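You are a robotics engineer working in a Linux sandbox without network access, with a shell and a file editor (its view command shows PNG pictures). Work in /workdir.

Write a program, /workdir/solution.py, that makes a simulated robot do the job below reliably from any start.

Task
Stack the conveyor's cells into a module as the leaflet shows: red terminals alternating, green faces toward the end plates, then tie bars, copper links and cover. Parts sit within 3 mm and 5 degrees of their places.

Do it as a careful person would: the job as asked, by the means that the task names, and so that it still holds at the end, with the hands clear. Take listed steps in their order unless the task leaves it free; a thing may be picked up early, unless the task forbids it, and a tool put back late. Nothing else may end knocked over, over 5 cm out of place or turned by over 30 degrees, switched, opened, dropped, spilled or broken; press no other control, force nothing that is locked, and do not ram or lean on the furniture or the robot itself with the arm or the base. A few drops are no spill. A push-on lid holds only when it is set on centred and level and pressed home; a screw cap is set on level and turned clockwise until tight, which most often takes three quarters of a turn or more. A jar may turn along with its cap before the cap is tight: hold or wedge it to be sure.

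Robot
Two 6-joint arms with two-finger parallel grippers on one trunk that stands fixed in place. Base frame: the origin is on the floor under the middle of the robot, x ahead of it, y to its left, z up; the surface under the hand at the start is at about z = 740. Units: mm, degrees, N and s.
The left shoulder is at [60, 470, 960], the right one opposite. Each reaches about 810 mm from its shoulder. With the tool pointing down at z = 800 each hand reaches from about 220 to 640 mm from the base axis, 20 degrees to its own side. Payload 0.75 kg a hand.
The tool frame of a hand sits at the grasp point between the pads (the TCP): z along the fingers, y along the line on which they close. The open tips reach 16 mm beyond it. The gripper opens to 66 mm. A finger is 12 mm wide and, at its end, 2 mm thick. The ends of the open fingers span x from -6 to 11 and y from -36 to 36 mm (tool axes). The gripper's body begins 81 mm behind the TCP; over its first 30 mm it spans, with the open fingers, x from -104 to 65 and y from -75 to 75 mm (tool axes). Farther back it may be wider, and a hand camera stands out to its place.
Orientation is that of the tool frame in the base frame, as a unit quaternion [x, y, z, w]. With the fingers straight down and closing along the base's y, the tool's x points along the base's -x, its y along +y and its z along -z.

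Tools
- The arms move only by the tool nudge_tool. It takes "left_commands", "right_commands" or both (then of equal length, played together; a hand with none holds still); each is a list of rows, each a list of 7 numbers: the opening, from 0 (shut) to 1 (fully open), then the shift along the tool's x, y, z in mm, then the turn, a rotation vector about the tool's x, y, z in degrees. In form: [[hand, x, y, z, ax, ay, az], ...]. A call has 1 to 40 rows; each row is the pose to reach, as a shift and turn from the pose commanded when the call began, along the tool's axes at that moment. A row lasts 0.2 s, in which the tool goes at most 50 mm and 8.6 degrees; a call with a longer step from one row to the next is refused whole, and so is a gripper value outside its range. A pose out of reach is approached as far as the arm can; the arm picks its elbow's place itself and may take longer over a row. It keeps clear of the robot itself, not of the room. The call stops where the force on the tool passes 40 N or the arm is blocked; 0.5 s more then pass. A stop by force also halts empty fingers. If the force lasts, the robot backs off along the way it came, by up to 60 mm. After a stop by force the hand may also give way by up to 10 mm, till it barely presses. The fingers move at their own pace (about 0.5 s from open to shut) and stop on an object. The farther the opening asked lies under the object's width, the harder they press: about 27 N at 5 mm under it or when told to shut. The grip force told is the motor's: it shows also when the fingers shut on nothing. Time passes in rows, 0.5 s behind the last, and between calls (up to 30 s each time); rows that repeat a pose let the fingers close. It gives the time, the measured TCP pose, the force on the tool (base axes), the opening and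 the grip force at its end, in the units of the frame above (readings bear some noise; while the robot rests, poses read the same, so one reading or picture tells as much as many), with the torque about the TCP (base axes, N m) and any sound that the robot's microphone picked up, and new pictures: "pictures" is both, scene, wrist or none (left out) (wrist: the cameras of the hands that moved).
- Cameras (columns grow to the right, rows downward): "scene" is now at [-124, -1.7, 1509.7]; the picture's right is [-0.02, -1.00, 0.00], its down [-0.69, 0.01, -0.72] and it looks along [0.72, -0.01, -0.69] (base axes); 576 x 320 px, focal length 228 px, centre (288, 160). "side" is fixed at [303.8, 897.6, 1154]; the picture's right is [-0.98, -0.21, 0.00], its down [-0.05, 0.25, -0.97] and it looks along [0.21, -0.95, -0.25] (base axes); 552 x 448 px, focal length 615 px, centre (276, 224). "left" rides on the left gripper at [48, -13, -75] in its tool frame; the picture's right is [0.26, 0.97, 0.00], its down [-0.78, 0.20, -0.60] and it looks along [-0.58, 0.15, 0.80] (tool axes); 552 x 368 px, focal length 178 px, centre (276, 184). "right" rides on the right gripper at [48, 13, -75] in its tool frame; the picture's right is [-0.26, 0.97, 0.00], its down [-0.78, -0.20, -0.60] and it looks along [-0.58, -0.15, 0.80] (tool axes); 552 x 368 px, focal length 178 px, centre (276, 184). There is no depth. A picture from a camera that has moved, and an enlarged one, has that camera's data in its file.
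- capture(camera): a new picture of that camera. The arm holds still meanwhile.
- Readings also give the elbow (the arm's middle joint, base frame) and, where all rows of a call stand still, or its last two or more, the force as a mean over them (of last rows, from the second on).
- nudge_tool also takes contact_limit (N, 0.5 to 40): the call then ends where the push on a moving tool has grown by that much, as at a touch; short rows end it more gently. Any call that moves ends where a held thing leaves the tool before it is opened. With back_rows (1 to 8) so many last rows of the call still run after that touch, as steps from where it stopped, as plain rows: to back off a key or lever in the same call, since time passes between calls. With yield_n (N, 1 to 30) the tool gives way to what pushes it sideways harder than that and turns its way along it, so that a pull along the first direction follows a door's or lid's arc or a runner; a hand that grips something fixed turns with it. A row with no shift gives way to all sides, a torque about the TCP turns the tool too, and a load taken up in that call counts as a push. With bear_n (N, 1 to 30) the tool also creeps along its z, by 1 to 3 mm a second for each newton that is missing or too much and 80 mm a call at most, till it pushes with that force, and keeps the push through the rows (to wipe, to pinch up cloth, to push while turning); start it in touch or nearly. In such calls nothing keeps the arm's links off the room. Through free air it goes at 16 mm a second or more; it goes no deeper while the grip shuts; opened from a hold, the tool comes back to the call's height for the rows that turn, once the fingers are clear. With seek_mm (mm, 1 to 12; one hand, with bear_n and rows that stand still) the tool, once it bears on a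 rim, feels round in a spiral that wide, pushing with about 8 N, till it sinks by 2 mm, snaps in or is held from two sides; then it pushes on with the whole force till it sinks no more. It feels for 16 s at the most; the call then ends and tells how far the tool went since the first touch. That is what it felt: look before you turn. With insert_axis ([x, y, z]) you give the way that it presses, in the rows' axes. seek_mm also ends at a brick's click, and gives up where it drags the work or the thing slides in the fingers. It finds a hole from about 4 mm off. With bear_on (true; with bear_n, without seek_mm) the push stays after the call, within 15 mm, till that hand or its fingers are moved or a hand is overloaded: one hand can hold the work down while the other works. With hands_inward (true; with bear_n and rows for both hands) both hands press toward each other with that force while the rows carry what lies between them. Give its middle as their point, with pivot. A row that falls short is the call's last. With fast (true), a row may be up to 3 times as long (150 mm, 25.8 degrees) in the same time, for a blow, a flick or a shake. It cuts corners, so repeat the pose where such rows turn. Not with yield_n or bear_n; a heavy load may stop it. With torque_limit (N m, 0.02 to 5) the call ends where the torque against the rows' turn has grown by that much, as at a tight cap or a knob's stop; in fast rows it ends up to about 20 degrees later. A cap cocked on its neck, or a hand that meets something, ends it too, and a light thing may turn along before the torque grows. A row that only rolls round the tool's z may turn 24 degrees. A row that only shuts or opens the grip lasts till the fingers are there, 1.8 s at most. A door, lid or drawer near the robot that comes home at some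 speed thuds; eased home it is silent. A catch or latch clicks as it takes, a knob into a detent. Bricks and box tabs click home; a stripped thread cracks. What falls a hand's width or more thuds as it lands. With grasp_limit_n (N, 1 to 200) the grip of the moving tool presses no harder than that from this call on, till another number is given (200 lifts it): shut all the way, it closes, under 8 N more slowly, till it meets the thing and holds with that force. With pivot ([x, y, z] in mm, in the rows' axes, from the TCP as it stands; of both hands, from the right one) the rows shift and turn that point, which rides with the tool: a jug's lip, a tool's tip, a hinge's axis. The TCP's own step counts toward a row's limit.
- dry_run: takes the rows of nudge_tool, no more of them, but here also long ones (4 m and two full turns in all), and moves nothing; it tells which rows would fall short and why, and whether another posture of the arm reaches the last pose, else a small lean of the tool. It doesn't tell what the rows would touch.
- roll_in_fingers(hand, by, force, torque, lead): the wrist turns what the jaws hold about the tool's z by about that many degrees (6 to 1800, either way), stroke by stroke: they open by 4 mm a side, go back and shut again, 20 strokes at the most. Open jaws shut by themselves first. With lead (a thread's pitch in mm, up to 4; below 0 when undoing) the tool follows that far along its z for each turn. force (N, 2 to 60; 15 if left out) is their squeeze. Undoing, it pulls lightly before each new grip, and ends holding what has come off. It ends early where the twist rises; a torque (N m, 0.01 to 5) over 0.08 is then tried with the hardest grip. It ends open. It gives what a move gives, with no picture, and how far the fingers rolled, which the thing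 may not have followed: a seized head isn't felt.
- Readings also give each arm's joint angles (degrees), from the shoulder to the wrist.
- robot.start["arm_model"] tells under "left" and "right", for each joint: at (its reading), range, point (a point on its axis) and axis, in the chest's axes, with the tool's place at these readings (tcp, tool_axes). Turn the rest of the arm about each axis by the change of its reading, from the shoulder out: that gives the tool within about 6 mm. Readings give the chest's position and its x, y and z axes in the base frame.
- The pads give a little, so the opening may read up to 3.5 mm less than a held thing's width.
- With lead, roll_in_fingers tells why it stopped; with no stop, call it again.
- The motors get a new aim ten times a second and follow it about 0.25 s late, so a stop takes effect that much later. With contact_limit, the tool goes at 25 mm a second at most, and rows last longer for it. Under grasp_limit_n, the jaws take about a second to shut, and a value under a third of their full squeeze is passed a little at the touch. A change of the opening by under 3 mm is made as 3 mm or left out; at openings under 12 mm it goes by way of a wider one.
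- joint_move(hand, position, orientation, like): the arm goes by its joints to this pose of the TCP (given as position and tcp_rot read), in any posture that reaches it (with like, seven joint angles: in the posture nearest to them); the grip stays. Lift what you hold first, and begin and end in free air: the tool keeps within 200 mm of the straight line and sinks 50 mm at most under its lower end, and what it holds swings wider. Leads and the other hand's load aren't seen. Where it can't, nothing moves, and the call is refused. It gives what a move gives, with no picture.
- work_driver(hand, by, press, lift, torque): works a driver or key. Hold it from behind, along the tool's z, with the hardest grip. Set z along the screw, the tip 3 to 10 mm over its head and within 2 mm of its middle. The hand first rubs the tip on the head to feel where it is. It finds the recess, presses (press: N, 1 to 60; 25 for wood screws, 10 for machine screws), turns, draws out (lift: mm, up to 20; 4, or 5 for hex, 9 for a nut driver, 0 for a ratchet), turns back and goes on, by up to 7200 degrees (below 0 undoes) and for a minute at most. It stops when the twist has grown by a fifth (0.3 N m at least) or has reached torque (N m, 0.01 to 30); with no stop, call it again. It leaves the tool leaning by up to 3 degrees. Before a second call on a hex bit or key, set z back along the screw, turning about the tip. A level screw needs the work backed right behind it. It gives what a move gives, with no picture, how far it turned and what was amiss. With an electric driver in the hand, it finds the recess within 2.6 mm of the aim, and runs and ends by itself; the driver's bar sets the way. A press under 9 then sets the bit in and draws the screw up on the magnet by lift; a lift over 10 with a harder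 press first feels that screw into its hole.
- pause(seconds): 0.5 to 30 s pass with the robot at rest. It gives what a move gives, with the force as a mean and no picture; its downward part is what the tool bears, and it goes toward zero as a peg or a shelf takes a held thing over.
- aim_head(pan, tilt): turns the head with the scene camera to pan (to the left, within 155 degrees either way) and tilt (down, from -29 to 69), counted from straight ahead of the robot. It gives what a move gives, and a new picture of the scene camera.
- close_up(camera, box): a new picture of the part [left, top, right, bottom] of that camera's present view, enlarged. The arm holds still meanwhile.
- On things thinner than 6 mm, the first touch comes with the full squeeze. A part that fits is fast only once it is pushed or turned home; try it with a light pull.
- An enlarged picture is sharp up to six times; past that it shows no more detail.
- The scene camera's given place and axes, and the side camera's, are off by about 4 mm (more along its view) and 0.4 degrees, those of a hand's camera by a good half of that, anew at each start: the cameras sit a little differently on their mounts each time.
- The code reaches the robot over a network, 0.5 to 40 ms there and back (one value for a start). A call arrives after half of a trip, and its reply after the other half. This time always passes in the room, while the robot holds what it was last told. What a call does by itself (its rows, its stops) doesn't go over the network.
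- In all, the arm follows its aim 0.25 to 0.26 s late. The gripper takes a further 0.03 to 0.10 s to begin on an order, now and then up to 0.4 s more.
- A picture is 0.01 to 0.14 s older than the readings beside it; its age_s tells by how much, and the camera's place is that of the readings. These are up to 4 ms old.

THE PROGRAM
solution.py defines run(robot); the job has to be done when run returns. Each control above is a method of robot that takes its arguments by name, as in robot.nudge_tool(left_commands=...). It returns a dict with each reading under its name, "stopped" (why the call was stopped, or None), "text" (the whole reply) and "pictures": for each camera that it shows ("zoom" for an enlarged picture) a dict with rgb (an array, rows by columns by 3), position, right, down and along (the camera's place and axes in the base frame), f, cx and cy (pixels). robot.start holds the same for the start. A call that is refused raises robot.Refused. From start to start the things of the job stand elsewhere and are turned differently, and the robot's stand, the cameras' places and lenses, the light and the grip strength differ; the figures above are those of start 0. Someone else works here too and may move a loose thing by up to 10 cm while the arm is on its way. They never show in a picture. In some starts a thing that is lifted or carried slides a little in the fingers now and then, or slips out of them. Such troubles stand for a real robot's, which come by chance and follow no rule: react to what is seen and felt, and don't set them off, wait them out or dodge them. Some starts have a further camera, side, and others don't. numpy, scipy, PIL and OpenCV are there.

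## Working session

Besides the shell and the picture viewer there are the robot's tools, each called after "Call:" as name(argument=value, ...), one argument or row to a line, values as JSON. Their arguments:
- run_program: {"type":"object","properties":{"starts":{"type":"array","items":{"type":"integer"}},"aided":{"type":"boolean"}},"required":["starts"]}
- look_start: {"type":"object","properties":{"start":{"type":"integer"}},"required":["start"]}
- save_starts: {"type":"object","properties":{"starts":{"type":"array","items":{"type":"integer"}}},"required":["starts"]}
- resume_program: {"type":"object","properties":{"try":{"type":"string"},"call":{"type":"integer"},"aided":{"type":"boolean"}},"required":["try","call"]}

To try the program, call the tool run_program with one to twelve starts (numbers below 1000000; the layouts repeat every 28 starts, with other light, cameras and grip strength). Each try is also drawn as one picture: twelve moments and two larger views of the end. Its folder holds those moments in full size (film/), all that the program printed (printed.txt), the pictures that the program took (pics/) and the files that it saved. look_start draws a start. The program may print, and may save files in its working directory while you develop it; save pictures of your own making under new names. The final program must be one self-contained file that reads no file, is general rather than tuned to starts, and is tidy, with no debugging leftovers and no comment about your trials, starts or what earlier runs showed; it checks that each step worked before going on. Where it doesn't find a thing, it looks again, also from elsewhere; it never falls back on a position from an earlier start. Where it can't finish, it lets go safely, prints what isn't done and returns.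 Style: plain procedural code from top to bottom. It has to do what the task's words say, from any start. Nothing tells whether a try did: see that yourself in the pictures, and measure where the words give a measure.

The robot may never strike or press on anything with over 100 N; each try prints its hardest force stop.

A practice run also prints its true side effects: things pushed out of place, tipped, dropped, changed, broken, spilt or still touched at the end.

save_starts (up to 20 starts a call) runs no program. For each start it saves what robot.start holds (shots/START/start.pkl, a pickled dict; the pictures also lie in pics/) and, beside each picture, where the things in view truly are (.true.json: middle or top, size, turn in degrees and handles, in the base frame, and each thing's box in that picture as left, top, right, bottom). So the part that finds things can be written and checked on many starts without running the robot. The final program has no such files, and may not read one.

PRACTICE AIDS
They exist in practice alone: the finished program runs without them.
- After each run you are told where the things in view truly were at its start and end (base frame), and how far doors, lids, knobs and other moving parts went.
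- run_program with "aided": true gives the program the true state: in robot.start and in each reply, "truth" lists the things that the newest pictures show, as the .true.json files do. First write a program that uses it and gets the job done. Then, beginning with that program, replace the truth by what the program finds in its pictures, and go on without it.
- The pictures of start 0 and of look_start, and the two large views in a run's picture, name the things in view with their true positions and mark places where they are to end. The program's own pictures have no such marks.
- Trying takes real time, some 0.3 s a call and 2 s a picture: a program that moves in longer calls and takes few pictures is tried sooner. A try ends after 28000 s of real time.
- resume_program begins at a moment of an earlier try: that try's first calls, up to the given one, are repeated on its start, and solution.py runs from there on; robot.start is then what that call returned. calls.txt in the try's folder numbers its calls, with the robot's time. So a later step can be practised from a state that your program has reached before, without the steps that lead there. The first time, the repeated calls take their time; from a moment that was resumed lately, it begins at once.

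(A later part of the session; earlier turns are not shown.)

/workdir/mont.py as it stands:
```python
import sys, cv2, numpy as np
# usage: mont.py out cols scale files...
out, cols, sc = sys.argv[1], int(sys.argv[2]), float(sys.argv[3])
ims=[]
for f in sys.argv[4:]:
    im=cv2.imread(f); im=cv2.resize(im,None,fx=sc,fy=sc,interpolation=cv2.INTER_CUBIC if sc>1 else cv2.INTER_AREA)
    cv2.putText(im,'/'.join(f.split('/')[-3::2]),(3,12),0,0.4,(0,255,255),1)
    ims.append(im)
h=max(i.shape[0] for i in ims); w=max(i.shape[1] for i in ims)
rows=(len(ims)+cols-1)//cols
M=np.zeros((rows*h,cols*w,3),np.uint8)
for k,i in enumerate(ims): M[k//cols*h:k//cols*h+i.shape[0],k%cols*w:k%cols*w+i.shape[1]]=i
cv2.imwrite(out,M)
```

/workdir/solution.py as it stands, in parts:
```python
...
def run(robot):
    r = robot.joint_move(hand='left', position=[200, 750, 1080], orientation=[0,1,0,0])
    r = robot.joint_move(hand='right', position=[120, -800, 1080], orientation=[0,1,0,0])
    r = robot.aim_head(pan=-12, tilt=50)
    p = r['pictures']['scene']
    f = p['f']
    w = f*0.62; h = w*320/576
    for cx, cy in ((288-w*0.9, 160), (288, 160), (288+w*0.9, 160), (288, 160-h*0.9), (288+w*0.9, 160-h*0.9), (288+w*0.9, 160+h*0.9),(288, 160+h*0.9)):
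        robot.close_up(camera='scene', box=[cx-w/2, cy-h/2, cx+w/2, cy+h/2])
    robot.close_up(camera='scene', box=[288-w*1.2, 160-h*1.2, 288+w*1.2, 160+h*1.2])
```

Call:
run_program(
  starts=[0,1,2,3,4,5,6,7,8,9,10,11],
  aided=true,
)

```text
start 0: the program ran to its end; ended at 7 s after 11 calls; force stops 0; side effects: none; picture: runs/005_start0/film.png
truly, at the start (base frame, mm): green-faced short cell middle [333.0, 117.0, 842.0], turned -180.0 degrees; short cell middle [405.0, 117.0, 842.0], turned -180.0 degrees; short cell middle [477.0, 117.0, 842.0], turned -180.0 degrees; short cell middle [549.0, 117.0, 842.0], turned -180.0 degrees; short cell middle [333.0, 283.0, 842.0], turned -180.0 degrees; short cell middle [405.0, 283.0, 842.0], turned -180.0 degrees; short cell middle [549.0, 283.0, 842.0], turned -180.0 degrees; green-faced short cell middle [477.0, 283.0, 842.0], turned -180.0 degrees; eared end plate middle [663.0, -214.0, 802.0], turned -12.0 degrees; tie bar middle [412.0, -541.0, 745.0], turned -89.0 degrees; eared end plate middle [608.0, -101.0, 802.0], turned 0.0 degrees; tie bar middle [464.0, -539.0, 745.0], turned -84.0 degrees; copper link middle [282.0, -592.0, 745.0], turned 112.0 degrees; copper link middle [360.0, -454.0, 745.0], turned -114.0 degrees; copper link middle [286.0, -519.0, 745.0], turned 72.0 degrees; copper link middle [308.0, -714.0, 745.0], turned -10.0 degrees
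truly, at the end (base frame, mm): green-faced short cell middle [333.0, 117.0, 842.0], turned -180.0 degrees; short cell middle [405.0, 117.0, 842.0], turned -180.0 degrees; short cell middle [477.0, 117.0, 842.0], turned -180.0 degrees; short cell middle [549.0, 117.0, 842.0], turned -180.0 degrees; short cell middle [333.0, 283.0, 842.0], turned -180.0 degrees; short cell middle [405.0, 283.0, 842.0], turned -180.0 degrees; short cell middle [549.0, 283.0, 842.0], turned -180.0 degrees; green-faced short cell middle [477.0, 283.0, 842.0], turned -180.0 degrees; eared end plate middle [663.0, -214.0, 802.0], turned -12.0 degrees; tie bar middle [412.0, -541.0, 745.0], turned -89.0 degrees; eared end plate middle [608.0, -101.0, 802.0], turned 0.0 degrees; tie bar middle [464.0, -539.0, 745.0], turned -84.0 degrees; copper link middle [282.0, -592.0, 745.0], turned 112.0 degrees; copper link middle [360.0, -454.0, 745.0], turned -114.0 degrees; copper link middle [286.0, -519.0, 745.0], turned 72.0 degrees; copper link middle [308.0, -714.0, 745.0], turned -10.0 degrees

start 1: the program ran to its end; ended at 7 s after 11 calls; force stops 0; side effects: none; picture: runs/005_start1/film.png
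truly, at the start (base frame, mm): green-faced short cell middle [333.0, 167.0, 842.0], turned -180.0 degrees; short cell middle [405.0, 167.0, 842.0], turned -180.0 degrees; short cell middle [477.0, 167.0, 842.0], turned -180.0 degrees; short cell middle [549.0, 167.0, 842.0], turned -180.0 degrees; short cell middle [333.0, 333.0, 842.0], turned -180.0 degrees; short cell middle [405.0, 333.0, 842.0], turned -180.0 degrees; short cell middle [549.0, 333.0, 842.0], turned -180.0 degrees; green-faced short cell middle [477.0, 333.0, 842.0], turned -180.0 degrees; eared end plate middle [655.0, -165.0, 802.0], turned 0.0 degrees; tie bar middle [400.0, -455.0, 745.0], turned -90.0 degrees; eared end plate middle [590.0, -58.0, 802.0], turned 5.0 degrees; tie bar middle [454.0, -482.0, 745.0], turned -89.0 degrees; copper link middle [297.0, -157.0, 745.0], turned -64.0 degrees; copper link middle [293.0, -403.0, 745.0], turned 97.0 degrees; copper link middle [299.0, -515.0, 745.0], turned -153.0 degrees; copper link middle [350.0, -643.0, 745.0], turned 8.0 degrees
truly, at the end (base frame, mm): green-faced short cell middle [333.0, 167.0, 842.0], turned -180.0 degrees; short cell middle [405.0, 167.0, 842.0], turned -180.0 degrees; short cell middle [477.0, 167.0, 842.0], turned -180.0 degrees; short cell middle [549.0, 167.0, 842.0], turned -180.0 degrees; short cell middle [333.0, 333.0, 842.0], turned -180.0 degrees; short cell middle [405.0, 333.0, 842.0], turned -180.0 degrees; short cell middle [549.0, 333.0, 842.0], turned -180.0 degrees; green-faced short cell middle [477.0, 333.0, 842.0], turned -180.0 degrees; eared end plate middle [655.0, -165.0, 802.0], turned 0.0 degrees; tie bar middle [400.0, -455.0, 745.0], turned -90.0 degrees; eared end plate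 middle [590.0, -58.0, 802.0], turned 5.0 degrees; tie bar middle [454.0, -482.0, 745.0], turned -89.0 degrees; copper link middle [297.0, -157.0, 745.0], turned -64.0 degrees; copper link middle [293.0, -403.0, 745.0], turned 97.0 degrees; copper link middle [299.0, -515.0, 745.0], turned -153.0 degrees; copper link middle [350.0, -643.0, 745.0], turned 8.0 degrees

start 2: the program ran to its end; ended at 7 s after 11 calls; force stops 0; side effects: none; picture: runs/005_start2/film.png
truly, at the start (base frame, mm): green-faced short cell middle [333.0, 17.0, 842.0], turned -180.0 degrees; short cell middle [405.0, 17.0, 842.0], turned -180.0 degrees; short cell middle [477.0, 17.0, 842.0], turned -180.0 degrees; short cell middle [549.0, 17.0, 842.0], turned -180.0 degrees; short cell middle [333.0, 183.0, 842.0], turned -180.0 degrees; short cell middle [405.0, 183.0, 842.0], turned -180.0 degrees; short cell middle [549.0, 183.0, 842.0], turned -180.0 degrees; green-faced short cell middle [477.0, 183.0, 842.0], turned -180.0 degrees; eared end plate middle [598.0, -389.0, 802.0], turned 0.0 degrees; tie bar middle [407.0, -607.0, 745.0], turned -93.0 degrees; eared end plate middle [656.0, -202.0, 802.0], turned -22.0 degrees; tie bar middle [464.0, -617.0, 745.0], turned -88.0 degrees; copper link middle [288.0, -340.0, 745.0], turned -76.0 degrees; copper link middle [362.0, -591.0, 745.0], turned -97.0 degrees; copper link middle [290.0, -795.0, 745.0], turned 111.0 degrees; copper link middle [311.0, -553.0, 745.0], turned 80.0 degrees
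truly, at the end (base frame, mm): green-faced short cell middle [333.0, 17.0, 842.0], turned -180.0 degrees; short cell middle [405.0, 17.0, 842.0], turned -180.0 degrees; short cell middle [477.0, 17.0, 842.0], turned -180.0 degrees; short cell middle [549.0, 17.0, 842.0], turned -180.0 degrees; short cell middle [333.0, 183.0, 842.0], turned -180.0 degrees; short cell middle [405.0, 183.0, 842.0], turned -180.0 degrees; short cell middle [549.0, 183.0, 842.0], turned -180.0 degrees; green-faced short cell middle [477.0, 183.0, 842.0], turned -180.0 degrees; eared end plate middle [598.0, -389.0, 802.0], turned 0.0 degrees; tie bar middle [407.0, -607.0, 745.0], turned -93.0 degrees; eared end plate middle [656.0, -202.0, 802.0], turned -22.0 degrees; tie bar middle [464.0, -617.0, 745.0], turned -88.0 degrees; copper link middle [288.0, -340.0, 745.0], turned -76.0 degrees; copper link middle [362.0, -591.0, 745.0], turned -97.0 degrees; copper link middle [290.0, -795.0, 745.0], turned 111.0 degrees; copper link middle [311.0, -553.0, 745.0], turned 80.0 degrees

start 3: the program ran to its end; ended at 7 s after 11 calls; force stops 0; side effects: none; picture: runs/005_start3/film.png
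truly, at the start (base frame, mm): green-faced short cell middle [333.0, 67.0, 842.0], turned -180.0 degrees; short cell middle [405.0, 67.0, 842.0], turned -180.0 degrees; short cell middle [477.0, 67.0, 842.0], turned -180.0 degrees; short cell middle [549.0, 67.0, 842.0], turned -180.0 degrees; short cell middle [333.0, 233.0, 842.0], turned -180.0 degrees; short cell middle [405.0, 233.0, 842.0], turned -180.0 degrees; short cell middle [549.0, 233.0, 842.0], turned -180.0 degrees; green-faced short cell middle [477.0, 233.0, 842.0], turned -180.0 degrees; eared end plate middle [610.0, -333.0, 802.0], turned 2.0 degrees; tie bar middle [400.0, -555.0, 745.0], turned -90.0 degrees; eared end plate middle [672.0, -174.0, 802.0], turned 12.0 degrees; tie bar middle [458.0, -549.0, 745.0], turned -87.0 degrees; copper link middle [290.0, -400.0, 745.0], turned -9.0 degrees; copper link middle [372.0, -741.0, 745.0], turned 119.0 degrees; copper link middle [347.0, -540.0, 745.0], turned 73.0 degrees; copper link middle [294.0, -700.0, 745.0], turned -56.0 degrees
truly, at the end (base frame, mm): green-faced short cell middle [333.0, 67.0, 842.0], turned -180.0 degrees; short cell middle [405.0, 67.0, 842.0], turned -180.0 degrees; short cell middle [477.0, 67.0, 842.0], turned -180.0 degrees; short cell middle [549.0, 67.0, 842.0], turned -180.0 degrees; short cell middle [333.0, 233.0, 842.0], turned -180.0 degrees; short cell middle [405.0, 233.0, 842.0], turned -180.0 degrees; short cell middle [549.0, 233.0, 842.0], turned -180.0 degrees; green-faced short cell middle [477.0, 233.0, 842.0], turned -180.0 degrees; eared end plate middle [610.0, -333.0, 802.0], turned 2.0 degrees; tie bar middle [400.0, -555.0, 745.0], turned -90.0 degrees; eared end plate middle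 [672.0, -174.0, 802.0], turned 12.0 degrees; tie bar middle [458.0, -549.0, 745.0], turned -87.0 degrees; copper link middle [290.0, -400.0, 745.0], turned -9.0 degrees; copper link middle [372.0, -741.0, 745.0], turned 119.0 degrees; copper link middle [347.0, -540.0, 745.0], turned 73.0 degrees; copper link middle [294.0, -700.0, 745.0], turned -56.0 degrees

start 4: the program ran to its end; ended at 7 s after 11 calls; force stops 0; side effects: none; picture: runs/005_start4/film.png
truly, at the start (base frame, mm): green-faced short cell middle [333.0, 267.0, 842.0], turned -180.0 degrees; short cell middle [405.0, 267.0, 842.0], turned -180.0 degrees; short cell middle [477.0, 267.0, 842.0], turned -180.0 degrees; short cell middle [549.0, 267.0, 842.0], turned -180.0 degrees; short cell middle [333.0, 433.0, 842.0], turned -180.0 degrees; short cell middle [405.0, 433.0, 842.0], turned -180.0 degrees; short cell middle [549.0, 433.0, 842.0], turned -180.0 degrees; green-faced short cell middle [477.0, 433.0, 842.0], turned -180.0 degrees; eared end plate middle [664.0, -132.0, 802.0], turned 8.0 degrees; tie bar middle [404.0, -341.0, 745.0], turned -85.0 degrees; eared end plate middle [643.0, 83.0, 802.0], turned -4.0 degrees; tie bar middle [473.0, -335.0, 745.0], turned -82.0 degrees; copper link middle [287.0, -246.0, 745.0], turned 93.0 degrees; copper link middle [318.0, -388.0, 745.0], turned -42.0 degrees; copper link middle [408.0, -579.0, 745.0], turned -176.0 degrees; copper link middle [296.0, -50.0, 745.0], turned -77.0 degrees
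truly, at the end (base frame, mm): green-faced short cell middle [333.0, 267.0, 842.0], turned -180.0 degrees; short cell middle [405.0, 267.0, 842.0], turned -180.0 degrees; short cell middle [477.0, 267.0, 842.0], turned -180.0 degrees; short cell middle [549.0, 267.0, 842.0], turned -180.0 degrees; short cell middle [333.0, 433.0, 842.0], turned -180.0 degrees; short cell middle [405.0, 433.0, 842.0], turned -180.0 degrees; short cell middle [549.0, 433.0, 842.0], turned -180.0 degrees; green-faced short cell middle [477.0, 433.0, 842.0], turned -180.0 degrees; eared end plate middle [664.0, -132.0, 802.0], turned 8.0 degrees; tie bar middle [404.0, -341.0, 745.0], turned -85.0 degrees; eared end plate middle [643.0, 83.0, 802.0], turned -4.0 degrees; tie bar middle [473.0, -335.0, 745.0], turned -82.0 degrees; copper link middle [287.0, -246.0, 745.0], turned 93.0 degrees; copper link middle [318.0, -388.0, 745.0], turned -42.0 degrees; copper link middle [408.0, -579.0, 745.0], turned -176.0 degrees; copper link middle [296.0, -50.0, 745.0], turned -77.0 degrees

start 5: the program ran to its end; ended at 7 s after 11 calls; force stops 0; side effects: none; picture: runs/005_start5/film.png
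truly, at the start (base frame, mm): green-faced short cell middle [333.0, 67.0, 842.0], turned -180.0 degrees; short cell middle [405.0, 67.0, 842.0], turned -180.0 degrees; short cell middle [477.0, 67.0, 842.0], turned -180.0 degrees; short cell middle [549.0, 67.0, 842.0], turned -180.0 degrees; short cell middle [333.0, 233.0, 842.0], turned -180.0 degrees; short cell middle [405.0, 233.0, 842.0], turned -180.0 degrees; short cell middle [549.0, 233.0, 842.0], turned -180.0 degrees; green-faced short cell middle [477.0, 233.0, 842.0], turned -180.0 degrees; eared end plate middle [661.0, -292.0, 802.0], turned -11.0 degrees; tie bar middle [388.0, -544.0, 745.0], turned -92.0 degrees; eared end plate middle [598.0, -120.0, 802.0], turned -2.0 degrees; tie bar middle [430.0, -648.0, 745.0], turned -91.0 degrees; copper link middle [582.0, -260.0, 745.0], turned 63.0 degrees; copper link middle [444.0, -451.0, 745.0], turned -113.0 degrees; copper link middle [316.0, -762.0, 745.0], turned -42.0 degrees; copper link middle [302.0, -521.0, 745.0], turned -81.0 degrees
truly, at the end (base frame, mm): green-faced short cell middle [333.0, 67.0, 842.0], turned -180.0 degrees; short cell middle [405.0, 67.0, 842.0], turned -180.0 degrees; short cell middle [477.0, 67.0, 842.0], turned -180.0 degrees; short cell middle [549.0, 67.0, 842.0], turned -180.0 degrees; short cell middle [333.0, 233.0, 842.0], turned -180.0 degrees; short cell middle [405.0, 233.0, 842.0], turned -180.0 degrees; short cell middle [549.0, 233.0, 842.0], turned -180.0 degrees; green-faced short cell middle [477.0, 233.0, 842.0], turned -180.0 degrees; eared end plate middle [661.0, -292.0, 802.0], turned -11.0 degrees; tie bar middle [388.0, -544.0, 745.0], turned -92.0 degrees; eared end plate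 middle [598.0, -120.0, 802.0], turned -2.0 degrees; tie bar middle [430.0, -648.0, 745.0], turned -91.0 degrees; copper link middle [582.0, -260.0, 745.0], turned 63.0 degrees; copper link middle [444.0, -451.0, 745.0], turned -113.0 degrees; copper link middle [316.0, -762.0, 745.0], turned -42.0 degrees; copper link middle [302.0, -521.0, 745.0], turned -81.0 degrees

start 6: the program ran to its end; ended at 8 s after 11 calls; force stops 0; side effects: none; picture: runs/005_start6/film.png
truly, at the start (base frame, mm): green-faced short cell middle [333.0, 217.0, 842.0], turned -180.0 degrees; short cell middle [405.0, 217.0, 842.0], turned -180.0 degrees; short cell middle [477.0, 217.0, 842.0], turned -180.0 degrees; short cell middle [549.0, 217.0, 842.0], turned -180.0 degrees; short cell middle [333.0, 383.0, 842.0], turned -180.0 degrees; short cell middle [405.0, 383.0, 842.0], turned -180.0 degrees; short cell middle [549.0, 383.0, 842.0], turned -180.0 degrees; green-faced short cell middle [477.0, 383.0, 842.0], turned -180.0 degrees; eared end plate middle [667.0, -129.0, 802.0], turned 0.0 degrees; tie bar middle [399.0, -389.0, 745.0], turned -86.0 degrees; eared end plate middle [601.0, -31.0, 802.0], turned 12.0 degrees; tie bar middle [448.0, -402.0, 745.0], turned -87.0 degrees; copper link middle [295.0, -239.0, 745.0], turned -73.0 degrees; copper link middle [305.0, -92.0, 745.0], turned 117.0 degrees; copper link middle [323.0, -411.0, 745.0], turned -76.0 degrees; copper link middle [282.0, -488.0, 745.0], turned -83.0 degrees
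truly, at the end (base frame, mm): green-faced short cell middle [333.0, 217.0, 842.0], turned -180.0 degrees; short cell middle [405.0, 217.0, 842.0], turned -180.0 degrees; short cell middle [477.0, 217.0, 842.0], turned -180.0 degrees; short cell middle [549.0, 217.0, 842.0], turned -180.0 degrees; short cell middle [333.0, 383.0, 842.0], turned -180.0 degrees; short cell middle [405.0, 383.0, 842.0], turned -180.0 degrees; short cell middle [549.0, 383.0, 842.0], turned -180.0 degrees; green-faced short cell middle [477.0, 383.0, 842.0], turned -180.0 degrees; eared end plate middle [667.0, -129.0, 802.0], turned 0.0 degrees; tie bar middle [399.0, -389.0, 745.0], turned -86.0 degrees; eared end plate middle [601.0, -31.0, 802.0], turned 12.0 degrees; tie bar middle [448.0, -402.0, 745.0], turned -87.0 degrees; copper link middle [295.0, -239.0, 745.0], turned -73.0 degrees; copper link middle [305.0, -92.0, 745.0], turned 117.0 degrees; copper link middle [323.0, -411.0, 745.0], turned -76.0 degrees; copper link middle [282.0, -488.0, 745.0], turned -83.0 degrees

start 7: the program ran to its end; ended at 7 s after 11 calls; force stops 0; side effects: none; picture: runs/005_start7/film.png
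truly, at the start (base frame, mm): green-faced short cell middle [333.0, 217.0, 842.0], turned -180.0 degrees; short cell middle [405.0, 217.0, 842.0], turned -180.0 degrees; short cell middle [477.0, 217.0, 842.0], turned -180.0 degrees; short cell middle [549.0, 217.0, 842.0], turned -180.0 degrees; short cell middle [333.0, 383.0, 842.0], turned -180.0 degrees; short cell middle [405.0, 383.0, 842.0], turned -180.0 degrees; short cell middle [549.0, 383.0, 842.0], turned -180.0 degrees; green-faced short cell middle [477.0, 383.0, 842.0], turned -180.0 degrees; eared end plate middle [613.0, -184.0, 802.0], turned -6.0 degrees; tie bar middle [358.0, -398.0, 745.0], turned -90.0 degrees; eared end plate middle [611.0, 41.0, 802.0], turned 27.0 degrees; tie bar middle [403.0, -446.0, 745.0], turned -90.0 degrees; copper link middle [266.0, -337.0, 745.0], turned 92.0 degrees; copper link middle [294.0, -123.0, 745.0], turned -114.0 degrees; copper link middle [297.0, -230.0, 745.0], turned 95.0 degrees; copper link middle [320.0, -512.0, 745.0], turned 90.0 degrees
truly, at the end (base frame, mm): green-faced short cell middle [333.0, 217.0, 842.0], turned -180.0 degrees; short cell middle [405.0, 217.0, 842.0], turned -180.0 degrees; short cell middle [477.0, 217.0, 842.0], turned -180.0 degrees; short cell middle [549.0, 217.0, 842.0], turned -180.0 degrees; short cell middle [333.0, 383.0, 842.0], turned -180.0 degrees; short cell middle [405.0, 383.0, 842.0], turned -180.0 degrees; short cell middle [549.0, 383.0, 842.0], turned -180.0 degrees; green-faced short cell middle [477.0, 383.0, 842.0], turned -180.0 degrees; eared end plate middle [613.0, -184.0, 802.0], turned -6.0 degrees; tie bar middle [358.0, -398.0, 745.0], turned -90.0 degrees; eared end plate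 middle [611.0, 41.0, 802.0], turned 27.0 degrees; tie bar middle [403.0, -446.0, 745.0], turned -90.0 degrees; copper link middle [266.0, -337.0, 745.0], turned 92.0 degrees; copper link middle [294.0, -123.0, 745.0], turned -114.0 degrees; copper link middle [297.0, -230.0, 745.0], turned 95.0 degrees; copper link middle [320.0, -512.0, 745.0], turned 90.0 degrees

start 8: the program ran to its end; ended at 8 s after 11 calls; force stops 0; side effects: none; picture: runs/005_start8/film.png
truly, at the start (base frame, mm): green-faced short cell middle [333.0, 167.0, 842.0], turned -180.0 degrees; short cell middle [405.0, 167.0, 842.0], turned -180.0 degrees; short cell middle [477.0, 167.0, 842.0], turned -180.0 degrees; short cell middle [549.0, 167.0, 842.0], turned -180.0 degrees; short cell middle [333.0, 333.0, 842.0], turned -180.0 degrees; short cell middle [405.0, 333.0, 842.0], turned -180.0 degrees; short cell middle [549.0, 333.0, 842.0], turned -180.0 degrees; green-faced short cell middle [477.0, 333.0, 842.0], turned -180.0 degrees; eared end plate middle [637.0, -251.0, 802.0], turned -14.0 degrees; tie bar middle [412.0, -447.0, 745.0], turned -90.0 degrees; eared end plate middle [648.0, -44.0, 802.0], turned 10.0 degrees; tie bar middle [446.0, -455.0, 745.0], turned -90.0 degrees; copper link middle [288.0, -150.0, 745.0], turned 119.0 degrees; copper link middle [332.0, -481.0, 745.0], turned 138.0 degrees; copper link middle [338.0, -386.0, 745.0], turned -162.0 degrees; copper link middle [374.0, -658.0, 745.0], turned 69.0 degrees
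truly, at the end (base frame, mm): green-faced short cell middle [333.0, 167.0, 842.0], turned -180.0 degrees; short cell middle [405.0, 167.0, 842.0], turned -180.0 degrees; short cell middle [477.0, 167.0, 842.0], turned -180.0 degrees; short cell middle [549.0, 167.0, 842.0], turned -180.0 degrees; short cell middle [333.0, 333.0, 842.0], turned -180.0 degrees; short cell middle [405.0, 333.0, 842.0], turned -180.0 degrees; short cell middle [549.0, 333.0, 842.0], turned -180.0 degrees; green-faced short cell middle [477.0, 333.0, 842.0], turned -180.0 degrees; eared end plate middle [637.0, -251.0, 802.0], turned -14.0 degrees; tie bar middle [412.0, -447.0, 745.0], turned -90.0 degrees; eared end plate middle [648.0, -44.0, 802.0], turned 10.0 degrees; tie bar middle [446.0, -455.0, 745.0], turned -90.0 degrees; copper link middle [288.0, -150.0, 745.0], turned 119.0 degrees; copper link middle [332.0, -481.0, 745.0], turned 138.0 degrees; copper link middle [338.0, -386.0, 745.0], turned -162.0 degrees; copper link middle [374.0, -658.0, 745.0], turned 69.0 degrees

start 9: the program ran to its end; ended at 7 s after 11 calls; force stops 0; side effects: none; picture: runs/005_start9/film.png
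truly, at the start (base frame, mm): green-faced short cell middle [333.0, 117.0, 842.0], turned -180.0 degrees; short cell middle [405.0, 117.0, 842.0], turned -180.0 degrees; short cell middle [477.0, 117.0, 842.0], turned -180.0 degrees; short cell middle [549.0, 117.0, 842.0], turned -180.0 degrees; short cell middle [333.0, 283.0, 842.0], turned -180.0 degrees; short cell middle [405.0, 283.0, 842.0], turned -180.0 degrees; short cell middle [549.0, 283.0, 842.0], turned -180.0 degrees; green-faced short cell middle [477.0, 283.0, 842.0], turned -180.0 degrees; eared end plate middle [651.0, -258.0, 802.0], turned 2.0 degrees; tie bar middle [411.0, -484.0, 745.0], turned -89.0 degrees; eared end plate middle [618.0, -31.0, 802.0], turned 0.0 degrees; tie bar middle [456.0, -519.0, 745.0], turned -89.0 degrees; copper link middle [295.0, -377.0, 745.0], turned 20.0 degrees; copper link middle [286.0, -307.0, 745.0], turned -89.0 degrees; copper link middle [307.0, -692.0, 745.0], turned 88.0 degrees; copper link middle [289.0, -551.0, 745.0], turned -98.0 degrees
truly, at the end (base frame, mm): green-faced short cell middle [333.0, 117.0, 842.0], turned -180.0 degrees; short cell middle [405.0, 117.0, 842.0], turned -180.0 degrees; short cell middle [477.0, 117.0, 842.0], turned -180.0 degrees; short cell middle [549.0, 117.0, 842.0], turned -180.0 degrees; short cell middle [333.0, 283.0, 842.0], turned -180.0 degrees; short cell middle [405.0, 283.0, 842.0], turned -180.0 degrees; short cell middle [549.0, 283.0, 842.0], turned -180.0 degrees; green-faced short cell middle [477.0, 283.0, 842.0], turned -180.0 degrees; eared end plate middle [651.0, -258.0, 802.0], turned 2.0 degrees; tie bar middle [411.0, -484.0, 745.0], turned -89.0 degrees; eared end plate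 middle [618.0, -31.0, 802.0], turned 0.0 degrees; tie bar middle [456.0, -519.0, 745.0], turned -89.0 degrees; copper link middle [295.0, -377.0, 745.0], turned 20.0 degrees; copper link middle [286.0, -307.0, 745.0], turned -89.0 degrees; copper link middle [307.0, -692.0, 745.0], turned 88.0 degrees; copper link middle [289.0, -551.0, 745.0], turned -98.0 degrees

start 10: the program ran to its end; ended at 7 s after 11 calls; force stops 0; side effects: none; picture: runs/005_start10/film.png
truly, at the start (base frame, mm): green-faced short cell middle [333.0, 167.0, 842.0], turned -180.0 degrees; short cell middle [405.0, 167.0, 842.0], turned -180.0 degrees; short cell middle [477.0, 167.0, 842.0], turned -180.0 degrees; short cell middle [549.0, 167.0, 842.0], turned -180.0 degrees; short cell middle [333.0, 333.0, 842.0], turned -180.0 degrees; short cell middle [405.0, 333.0, 842.0], turned -180.0 degrees; short cell middle [549.0, 333.0, 842.0], turned -180.0 degrees; green-faced short cell middle [477.0, 333.0, 842.0], turned -180.0 degrees; eared end plate middle [657.0, -187.0, 802.0], turned 9.0 degrees; tie bar middle [379.0, -449.0, 745.0], turned -90.0 degrees; eared end plate middle [595.0, -35.0, 802.0], turned -7.0 degrees; tie bar middle [447.0, -461.0, 745.0], turned -90.0 degrees; copper link middle [303.0, -164.0, 745.0], turned -90.0 degrees; copper link middle [328.0, -416.0, 745.0], turned 73.0 degrees; copper link middle [554.0, -335.0, 745.0], turned -28.0 degrees; copper link middle [307.0, -643.0, 745.0], turned -141.0 degrees
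truly, at the end (base frame, mm): green-faced short cell middle [333.0, 167.0, 842.0], turned -180.0 degrees; short cell middle [405.0, 167.0, 842.0], turned -180.0 degrees; short cell middle [477.0, 167.0, 842.0], turned -180.0 degrees; short cell middle [549.0, 167.0, 842.0], turned -180.0 degrees; short cell middle [333.0, 333.0, 842.0], turned -180.0 degrees; short cell middle [405.0, 333.0, 842.0], turned -180.0 degrees; short cell middle [549.0, 333.0, 842.0], turned -180.0 degrees; green-faced short cell middle [477.0, 333.0, 842.0], turned -180.0 degrees; eared end plate middle [657.0, -187.0, 802.0], turned 9.0 degrees; tie bar middle [379.0, -449.0, 745.0], turned -90.0 degrees; eared end plate middle [595.0, -35.0, 802.0], turned -7.0 degrees; tie bar middle [447.0, -461.0, 745.0], turned -90.0 degrees; copper link middle [303.0, -164.0, 745.0], turned -90.0 degrees; copper link middle [328.0, -416.0, 745.0], turned 73.0 degrees; copper link middle [554.0, -335.0, 745.0], turned -28.0 degrees; copper link middle [307.0, -643.0, 745.0], turned -141.0 degrees

start 11: the program ran to its end; ended at 7 s after 11 calls; force stops 0; side effects: none; picture: runs/005_start11/film.png
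truly, at the start (base frame, mm): green-faced short cell middle [333.0, 117.0, 842.0], turned -180.0 degrees; short cell middle [405.0, 117.0, 842.0], turned -180.0 degrees; short cell middle [477.0, 117.0, 842.0], turned -180.0 degrees; short cell middle [549.0, 117.0, 842.0], turned -180.0 degrees; short cell middle [333.0, 283.0, 842.0], turned -180.0 degrees; short cell middle [405.0, 283.0, 842.0], turned -180.0 degrees; short cell middle [549.0, 283.0, 842.0], turned -180.0 degrees; green-faced short cell middle [477.0, 283.0, 842.0], turned -180.0 degrees; eared end plate middle [637.0, -291.0, 802.0], turned -25.0 degrees; tie bar middle [402.0, -621.0, 745.0], turned 87.0 degrees; eared end plate middle [621.0, -85.0, 802.0], turned 27.0 degrees; tie bar middle [479.0, -534.0, 745.0], turned -91.0 degrees; copper link middle [310.0, -467.0, 745.0], turned -83.0 degrees; copper link middle [275.0, -156.0, 745.0], turned 63.0 degrees; copper link middle [333.0, -630.0, 745.0], turned -122.0 degrees; copper link middle [330.0, -699.0, 745.0], turned 144.0 degrees
truly, at the end (base frame, mm): green-faced short cell middle [333.0, 117.0, 842.0], turned -180.0 degrees; short cell middle [405.0, 117.0, 842.0], turned -180.0 degrees; short cell middle [477.0, 117.0, 842.0], turned -180.0 degrees; short cell middle [549.0, 117.0, 842.0], turned -180.0 degrees; short cell middle [333.0, 283.0, 842.0], turned -180.0 degrees; short cell middle [405.0, 283.0, 842.0], turned -180.0 degrees; short cell middle [549.0, 283.0, 842.0], turned -180.0 degrees; green-faced short cell middle [477.0, 283.0, 842.0], turned -180.0 degrees; eared end plate middle [637.0, -291.0, 802.0], turned -25.0 degrees; tie bar middle [402.0, -621.0, 745.0], turned 87.0 degrees; eared end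 plate middle [621.0, -85.0, 802.0], turned 27.0 degrees; tie bar middle [479.0, -534.0, 745.0], turned -91.0 degrees; copper link middle [310.0, -467.0, 745.0], turned -83.0 degrees; copper link middle [275.0, -156.0, 745.0], turned 63.0 degrees; copper link middle [333.0, -630.0, 745.0], turned -122.0 degrees; copper link middle [330.0, -699.0, 745.0], turned 144.0 degrees
```

```bash
cd /workdir; python3 mont.py tmp/m.png 3 1 $(for s in 0 1 2 3 4 5 6 7 8 9 10 11; do echo runs/005_start$s/pics/011_zoom.png; done)
```

```text
(no output)
```

View /workdir/tmp/m.png

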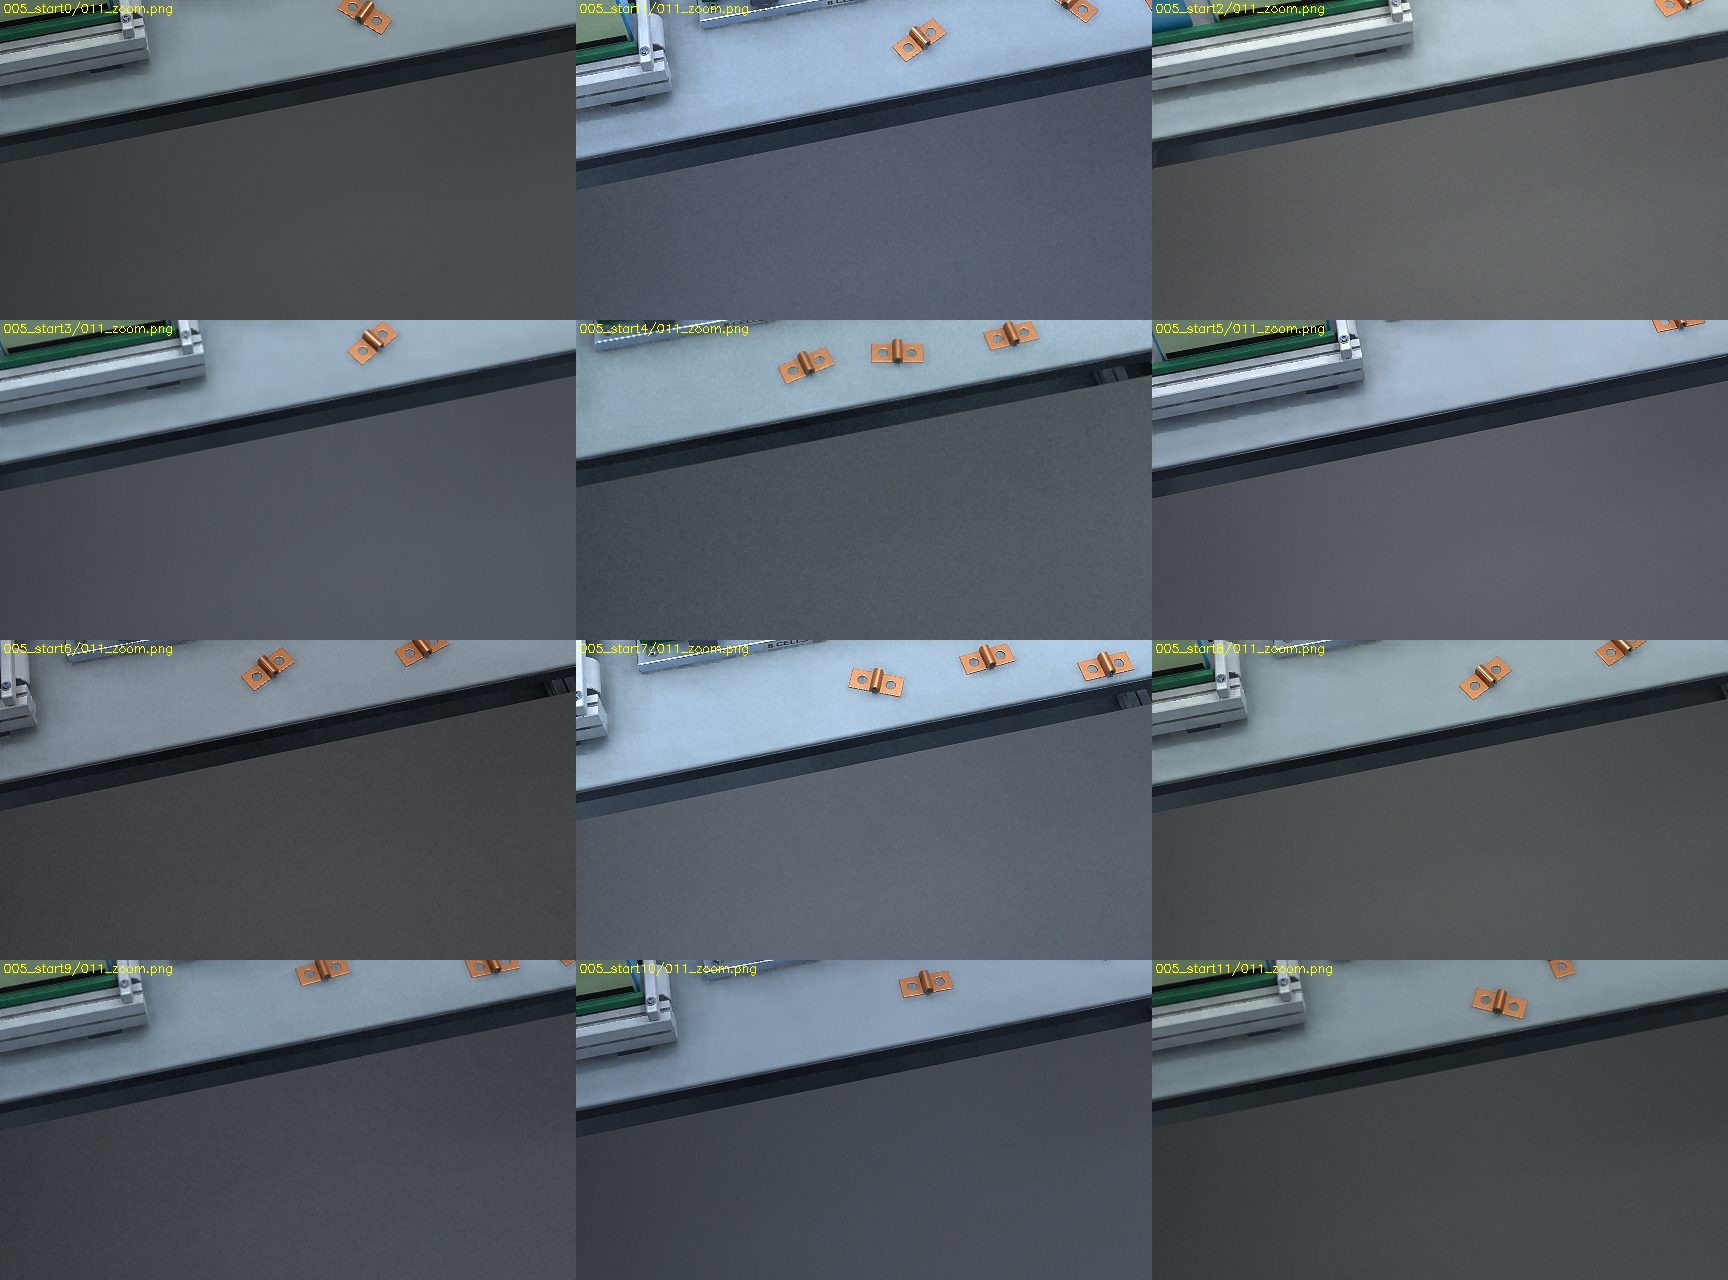

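```bash
cd /workdir; cat > util.py <<'EOF'
import json, cv2, numpy as np, glob
def load(path):
    j=json.load(open(path.replace('.png','.json')))
    p={k:(np.array(v,float) if isinstance(v,list) else v) for k,v in j.items()}
    p['rgb']=cv2.imread(path)[:,:,::-1].copy()
    return p
def proj(p,X):
    d=np.asarray(X,float)-p['position']; z=d@p['along']
    return np.stack([p['cx']+p['f']*(d@p['right'])/z,p['cy']+p['f']*(d@p['down'])/z],-1)
def ortho(ps,z,xr,yr,s):
    xs=np.arange(xr[1],xr[0],-1/s); ys=np.arange(yr[1],yr[0],-1/s)
    G=np.stack(list(np.meshgrid(xs,ys,indexing='ij'))+[np.full((len(xs),len(ys)),float(z))],-1)
    out=np.zeros(G.shape,np.uint8)
    for p in ps:
        uv=(proj(p,G)-0.5).astype(np.float32); h,w=p['rgb'].shape[:2]
        m=(uv[...,0]>=0)&(uv[...,0]<=w-1)&(uv[...,1]>=0)&(uv[...,1]<=h-1)
        out[m]=cv2.remap(p['rgb'],uv[...,0],uv[...,1],cv2.INTER_LINEAR)[m]
    return out
def save(path,rgb): cv2.imwrite(path,np.ascontiguousarray(rgb[:,:,::-1]))
EOF
ls runs/005_start0/pics/*.png | tr '\n' ' '
python3 -c "
from util import *
ims=[]
for s in range(12):
    fs=sorted(glob.glob(f'runs/005_start{s}/pics/*_zoom.png'))
    sc=sorted(glob.glob(f'runs/005_start{s}/pics/*_scene.png'))[-1]
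    ps=[load(f) for f in [sc,fs[-1]]+fs[:-1]]
    o=ortho(ps,740,(200,900),(-950,650),0.55)
    cv2.putText(o,str(s),(5,20),0,0.7,(255,255,0),2)
    ims.append(o)
save('tmp/m.png',np.vstack([np.hstack(ims[i:i+2]) for i in range(0,8,2)]))
"
```

```text
runs/005_start0/pics/000_left.png runs/005_start0/pics/000_right.png runs/005_start0/pics/000_scene.png runs/005_start0/pics/000_side.png runs/005_start0/pics/004_scene.png runs/005_start0/pics/005_zoom.png runs/005_start0/pics/006_zoom.png runs/005_start0/pics/007_zoom.png runs/005_start0/pics/008_zoom.png runs/005_start0/pics/009_zoom.png runs/005_start0/pics/010_zoom.png runs/005_start0/pics/011_zoom.png runs/005_start0/pics/012_zoom.png 
```

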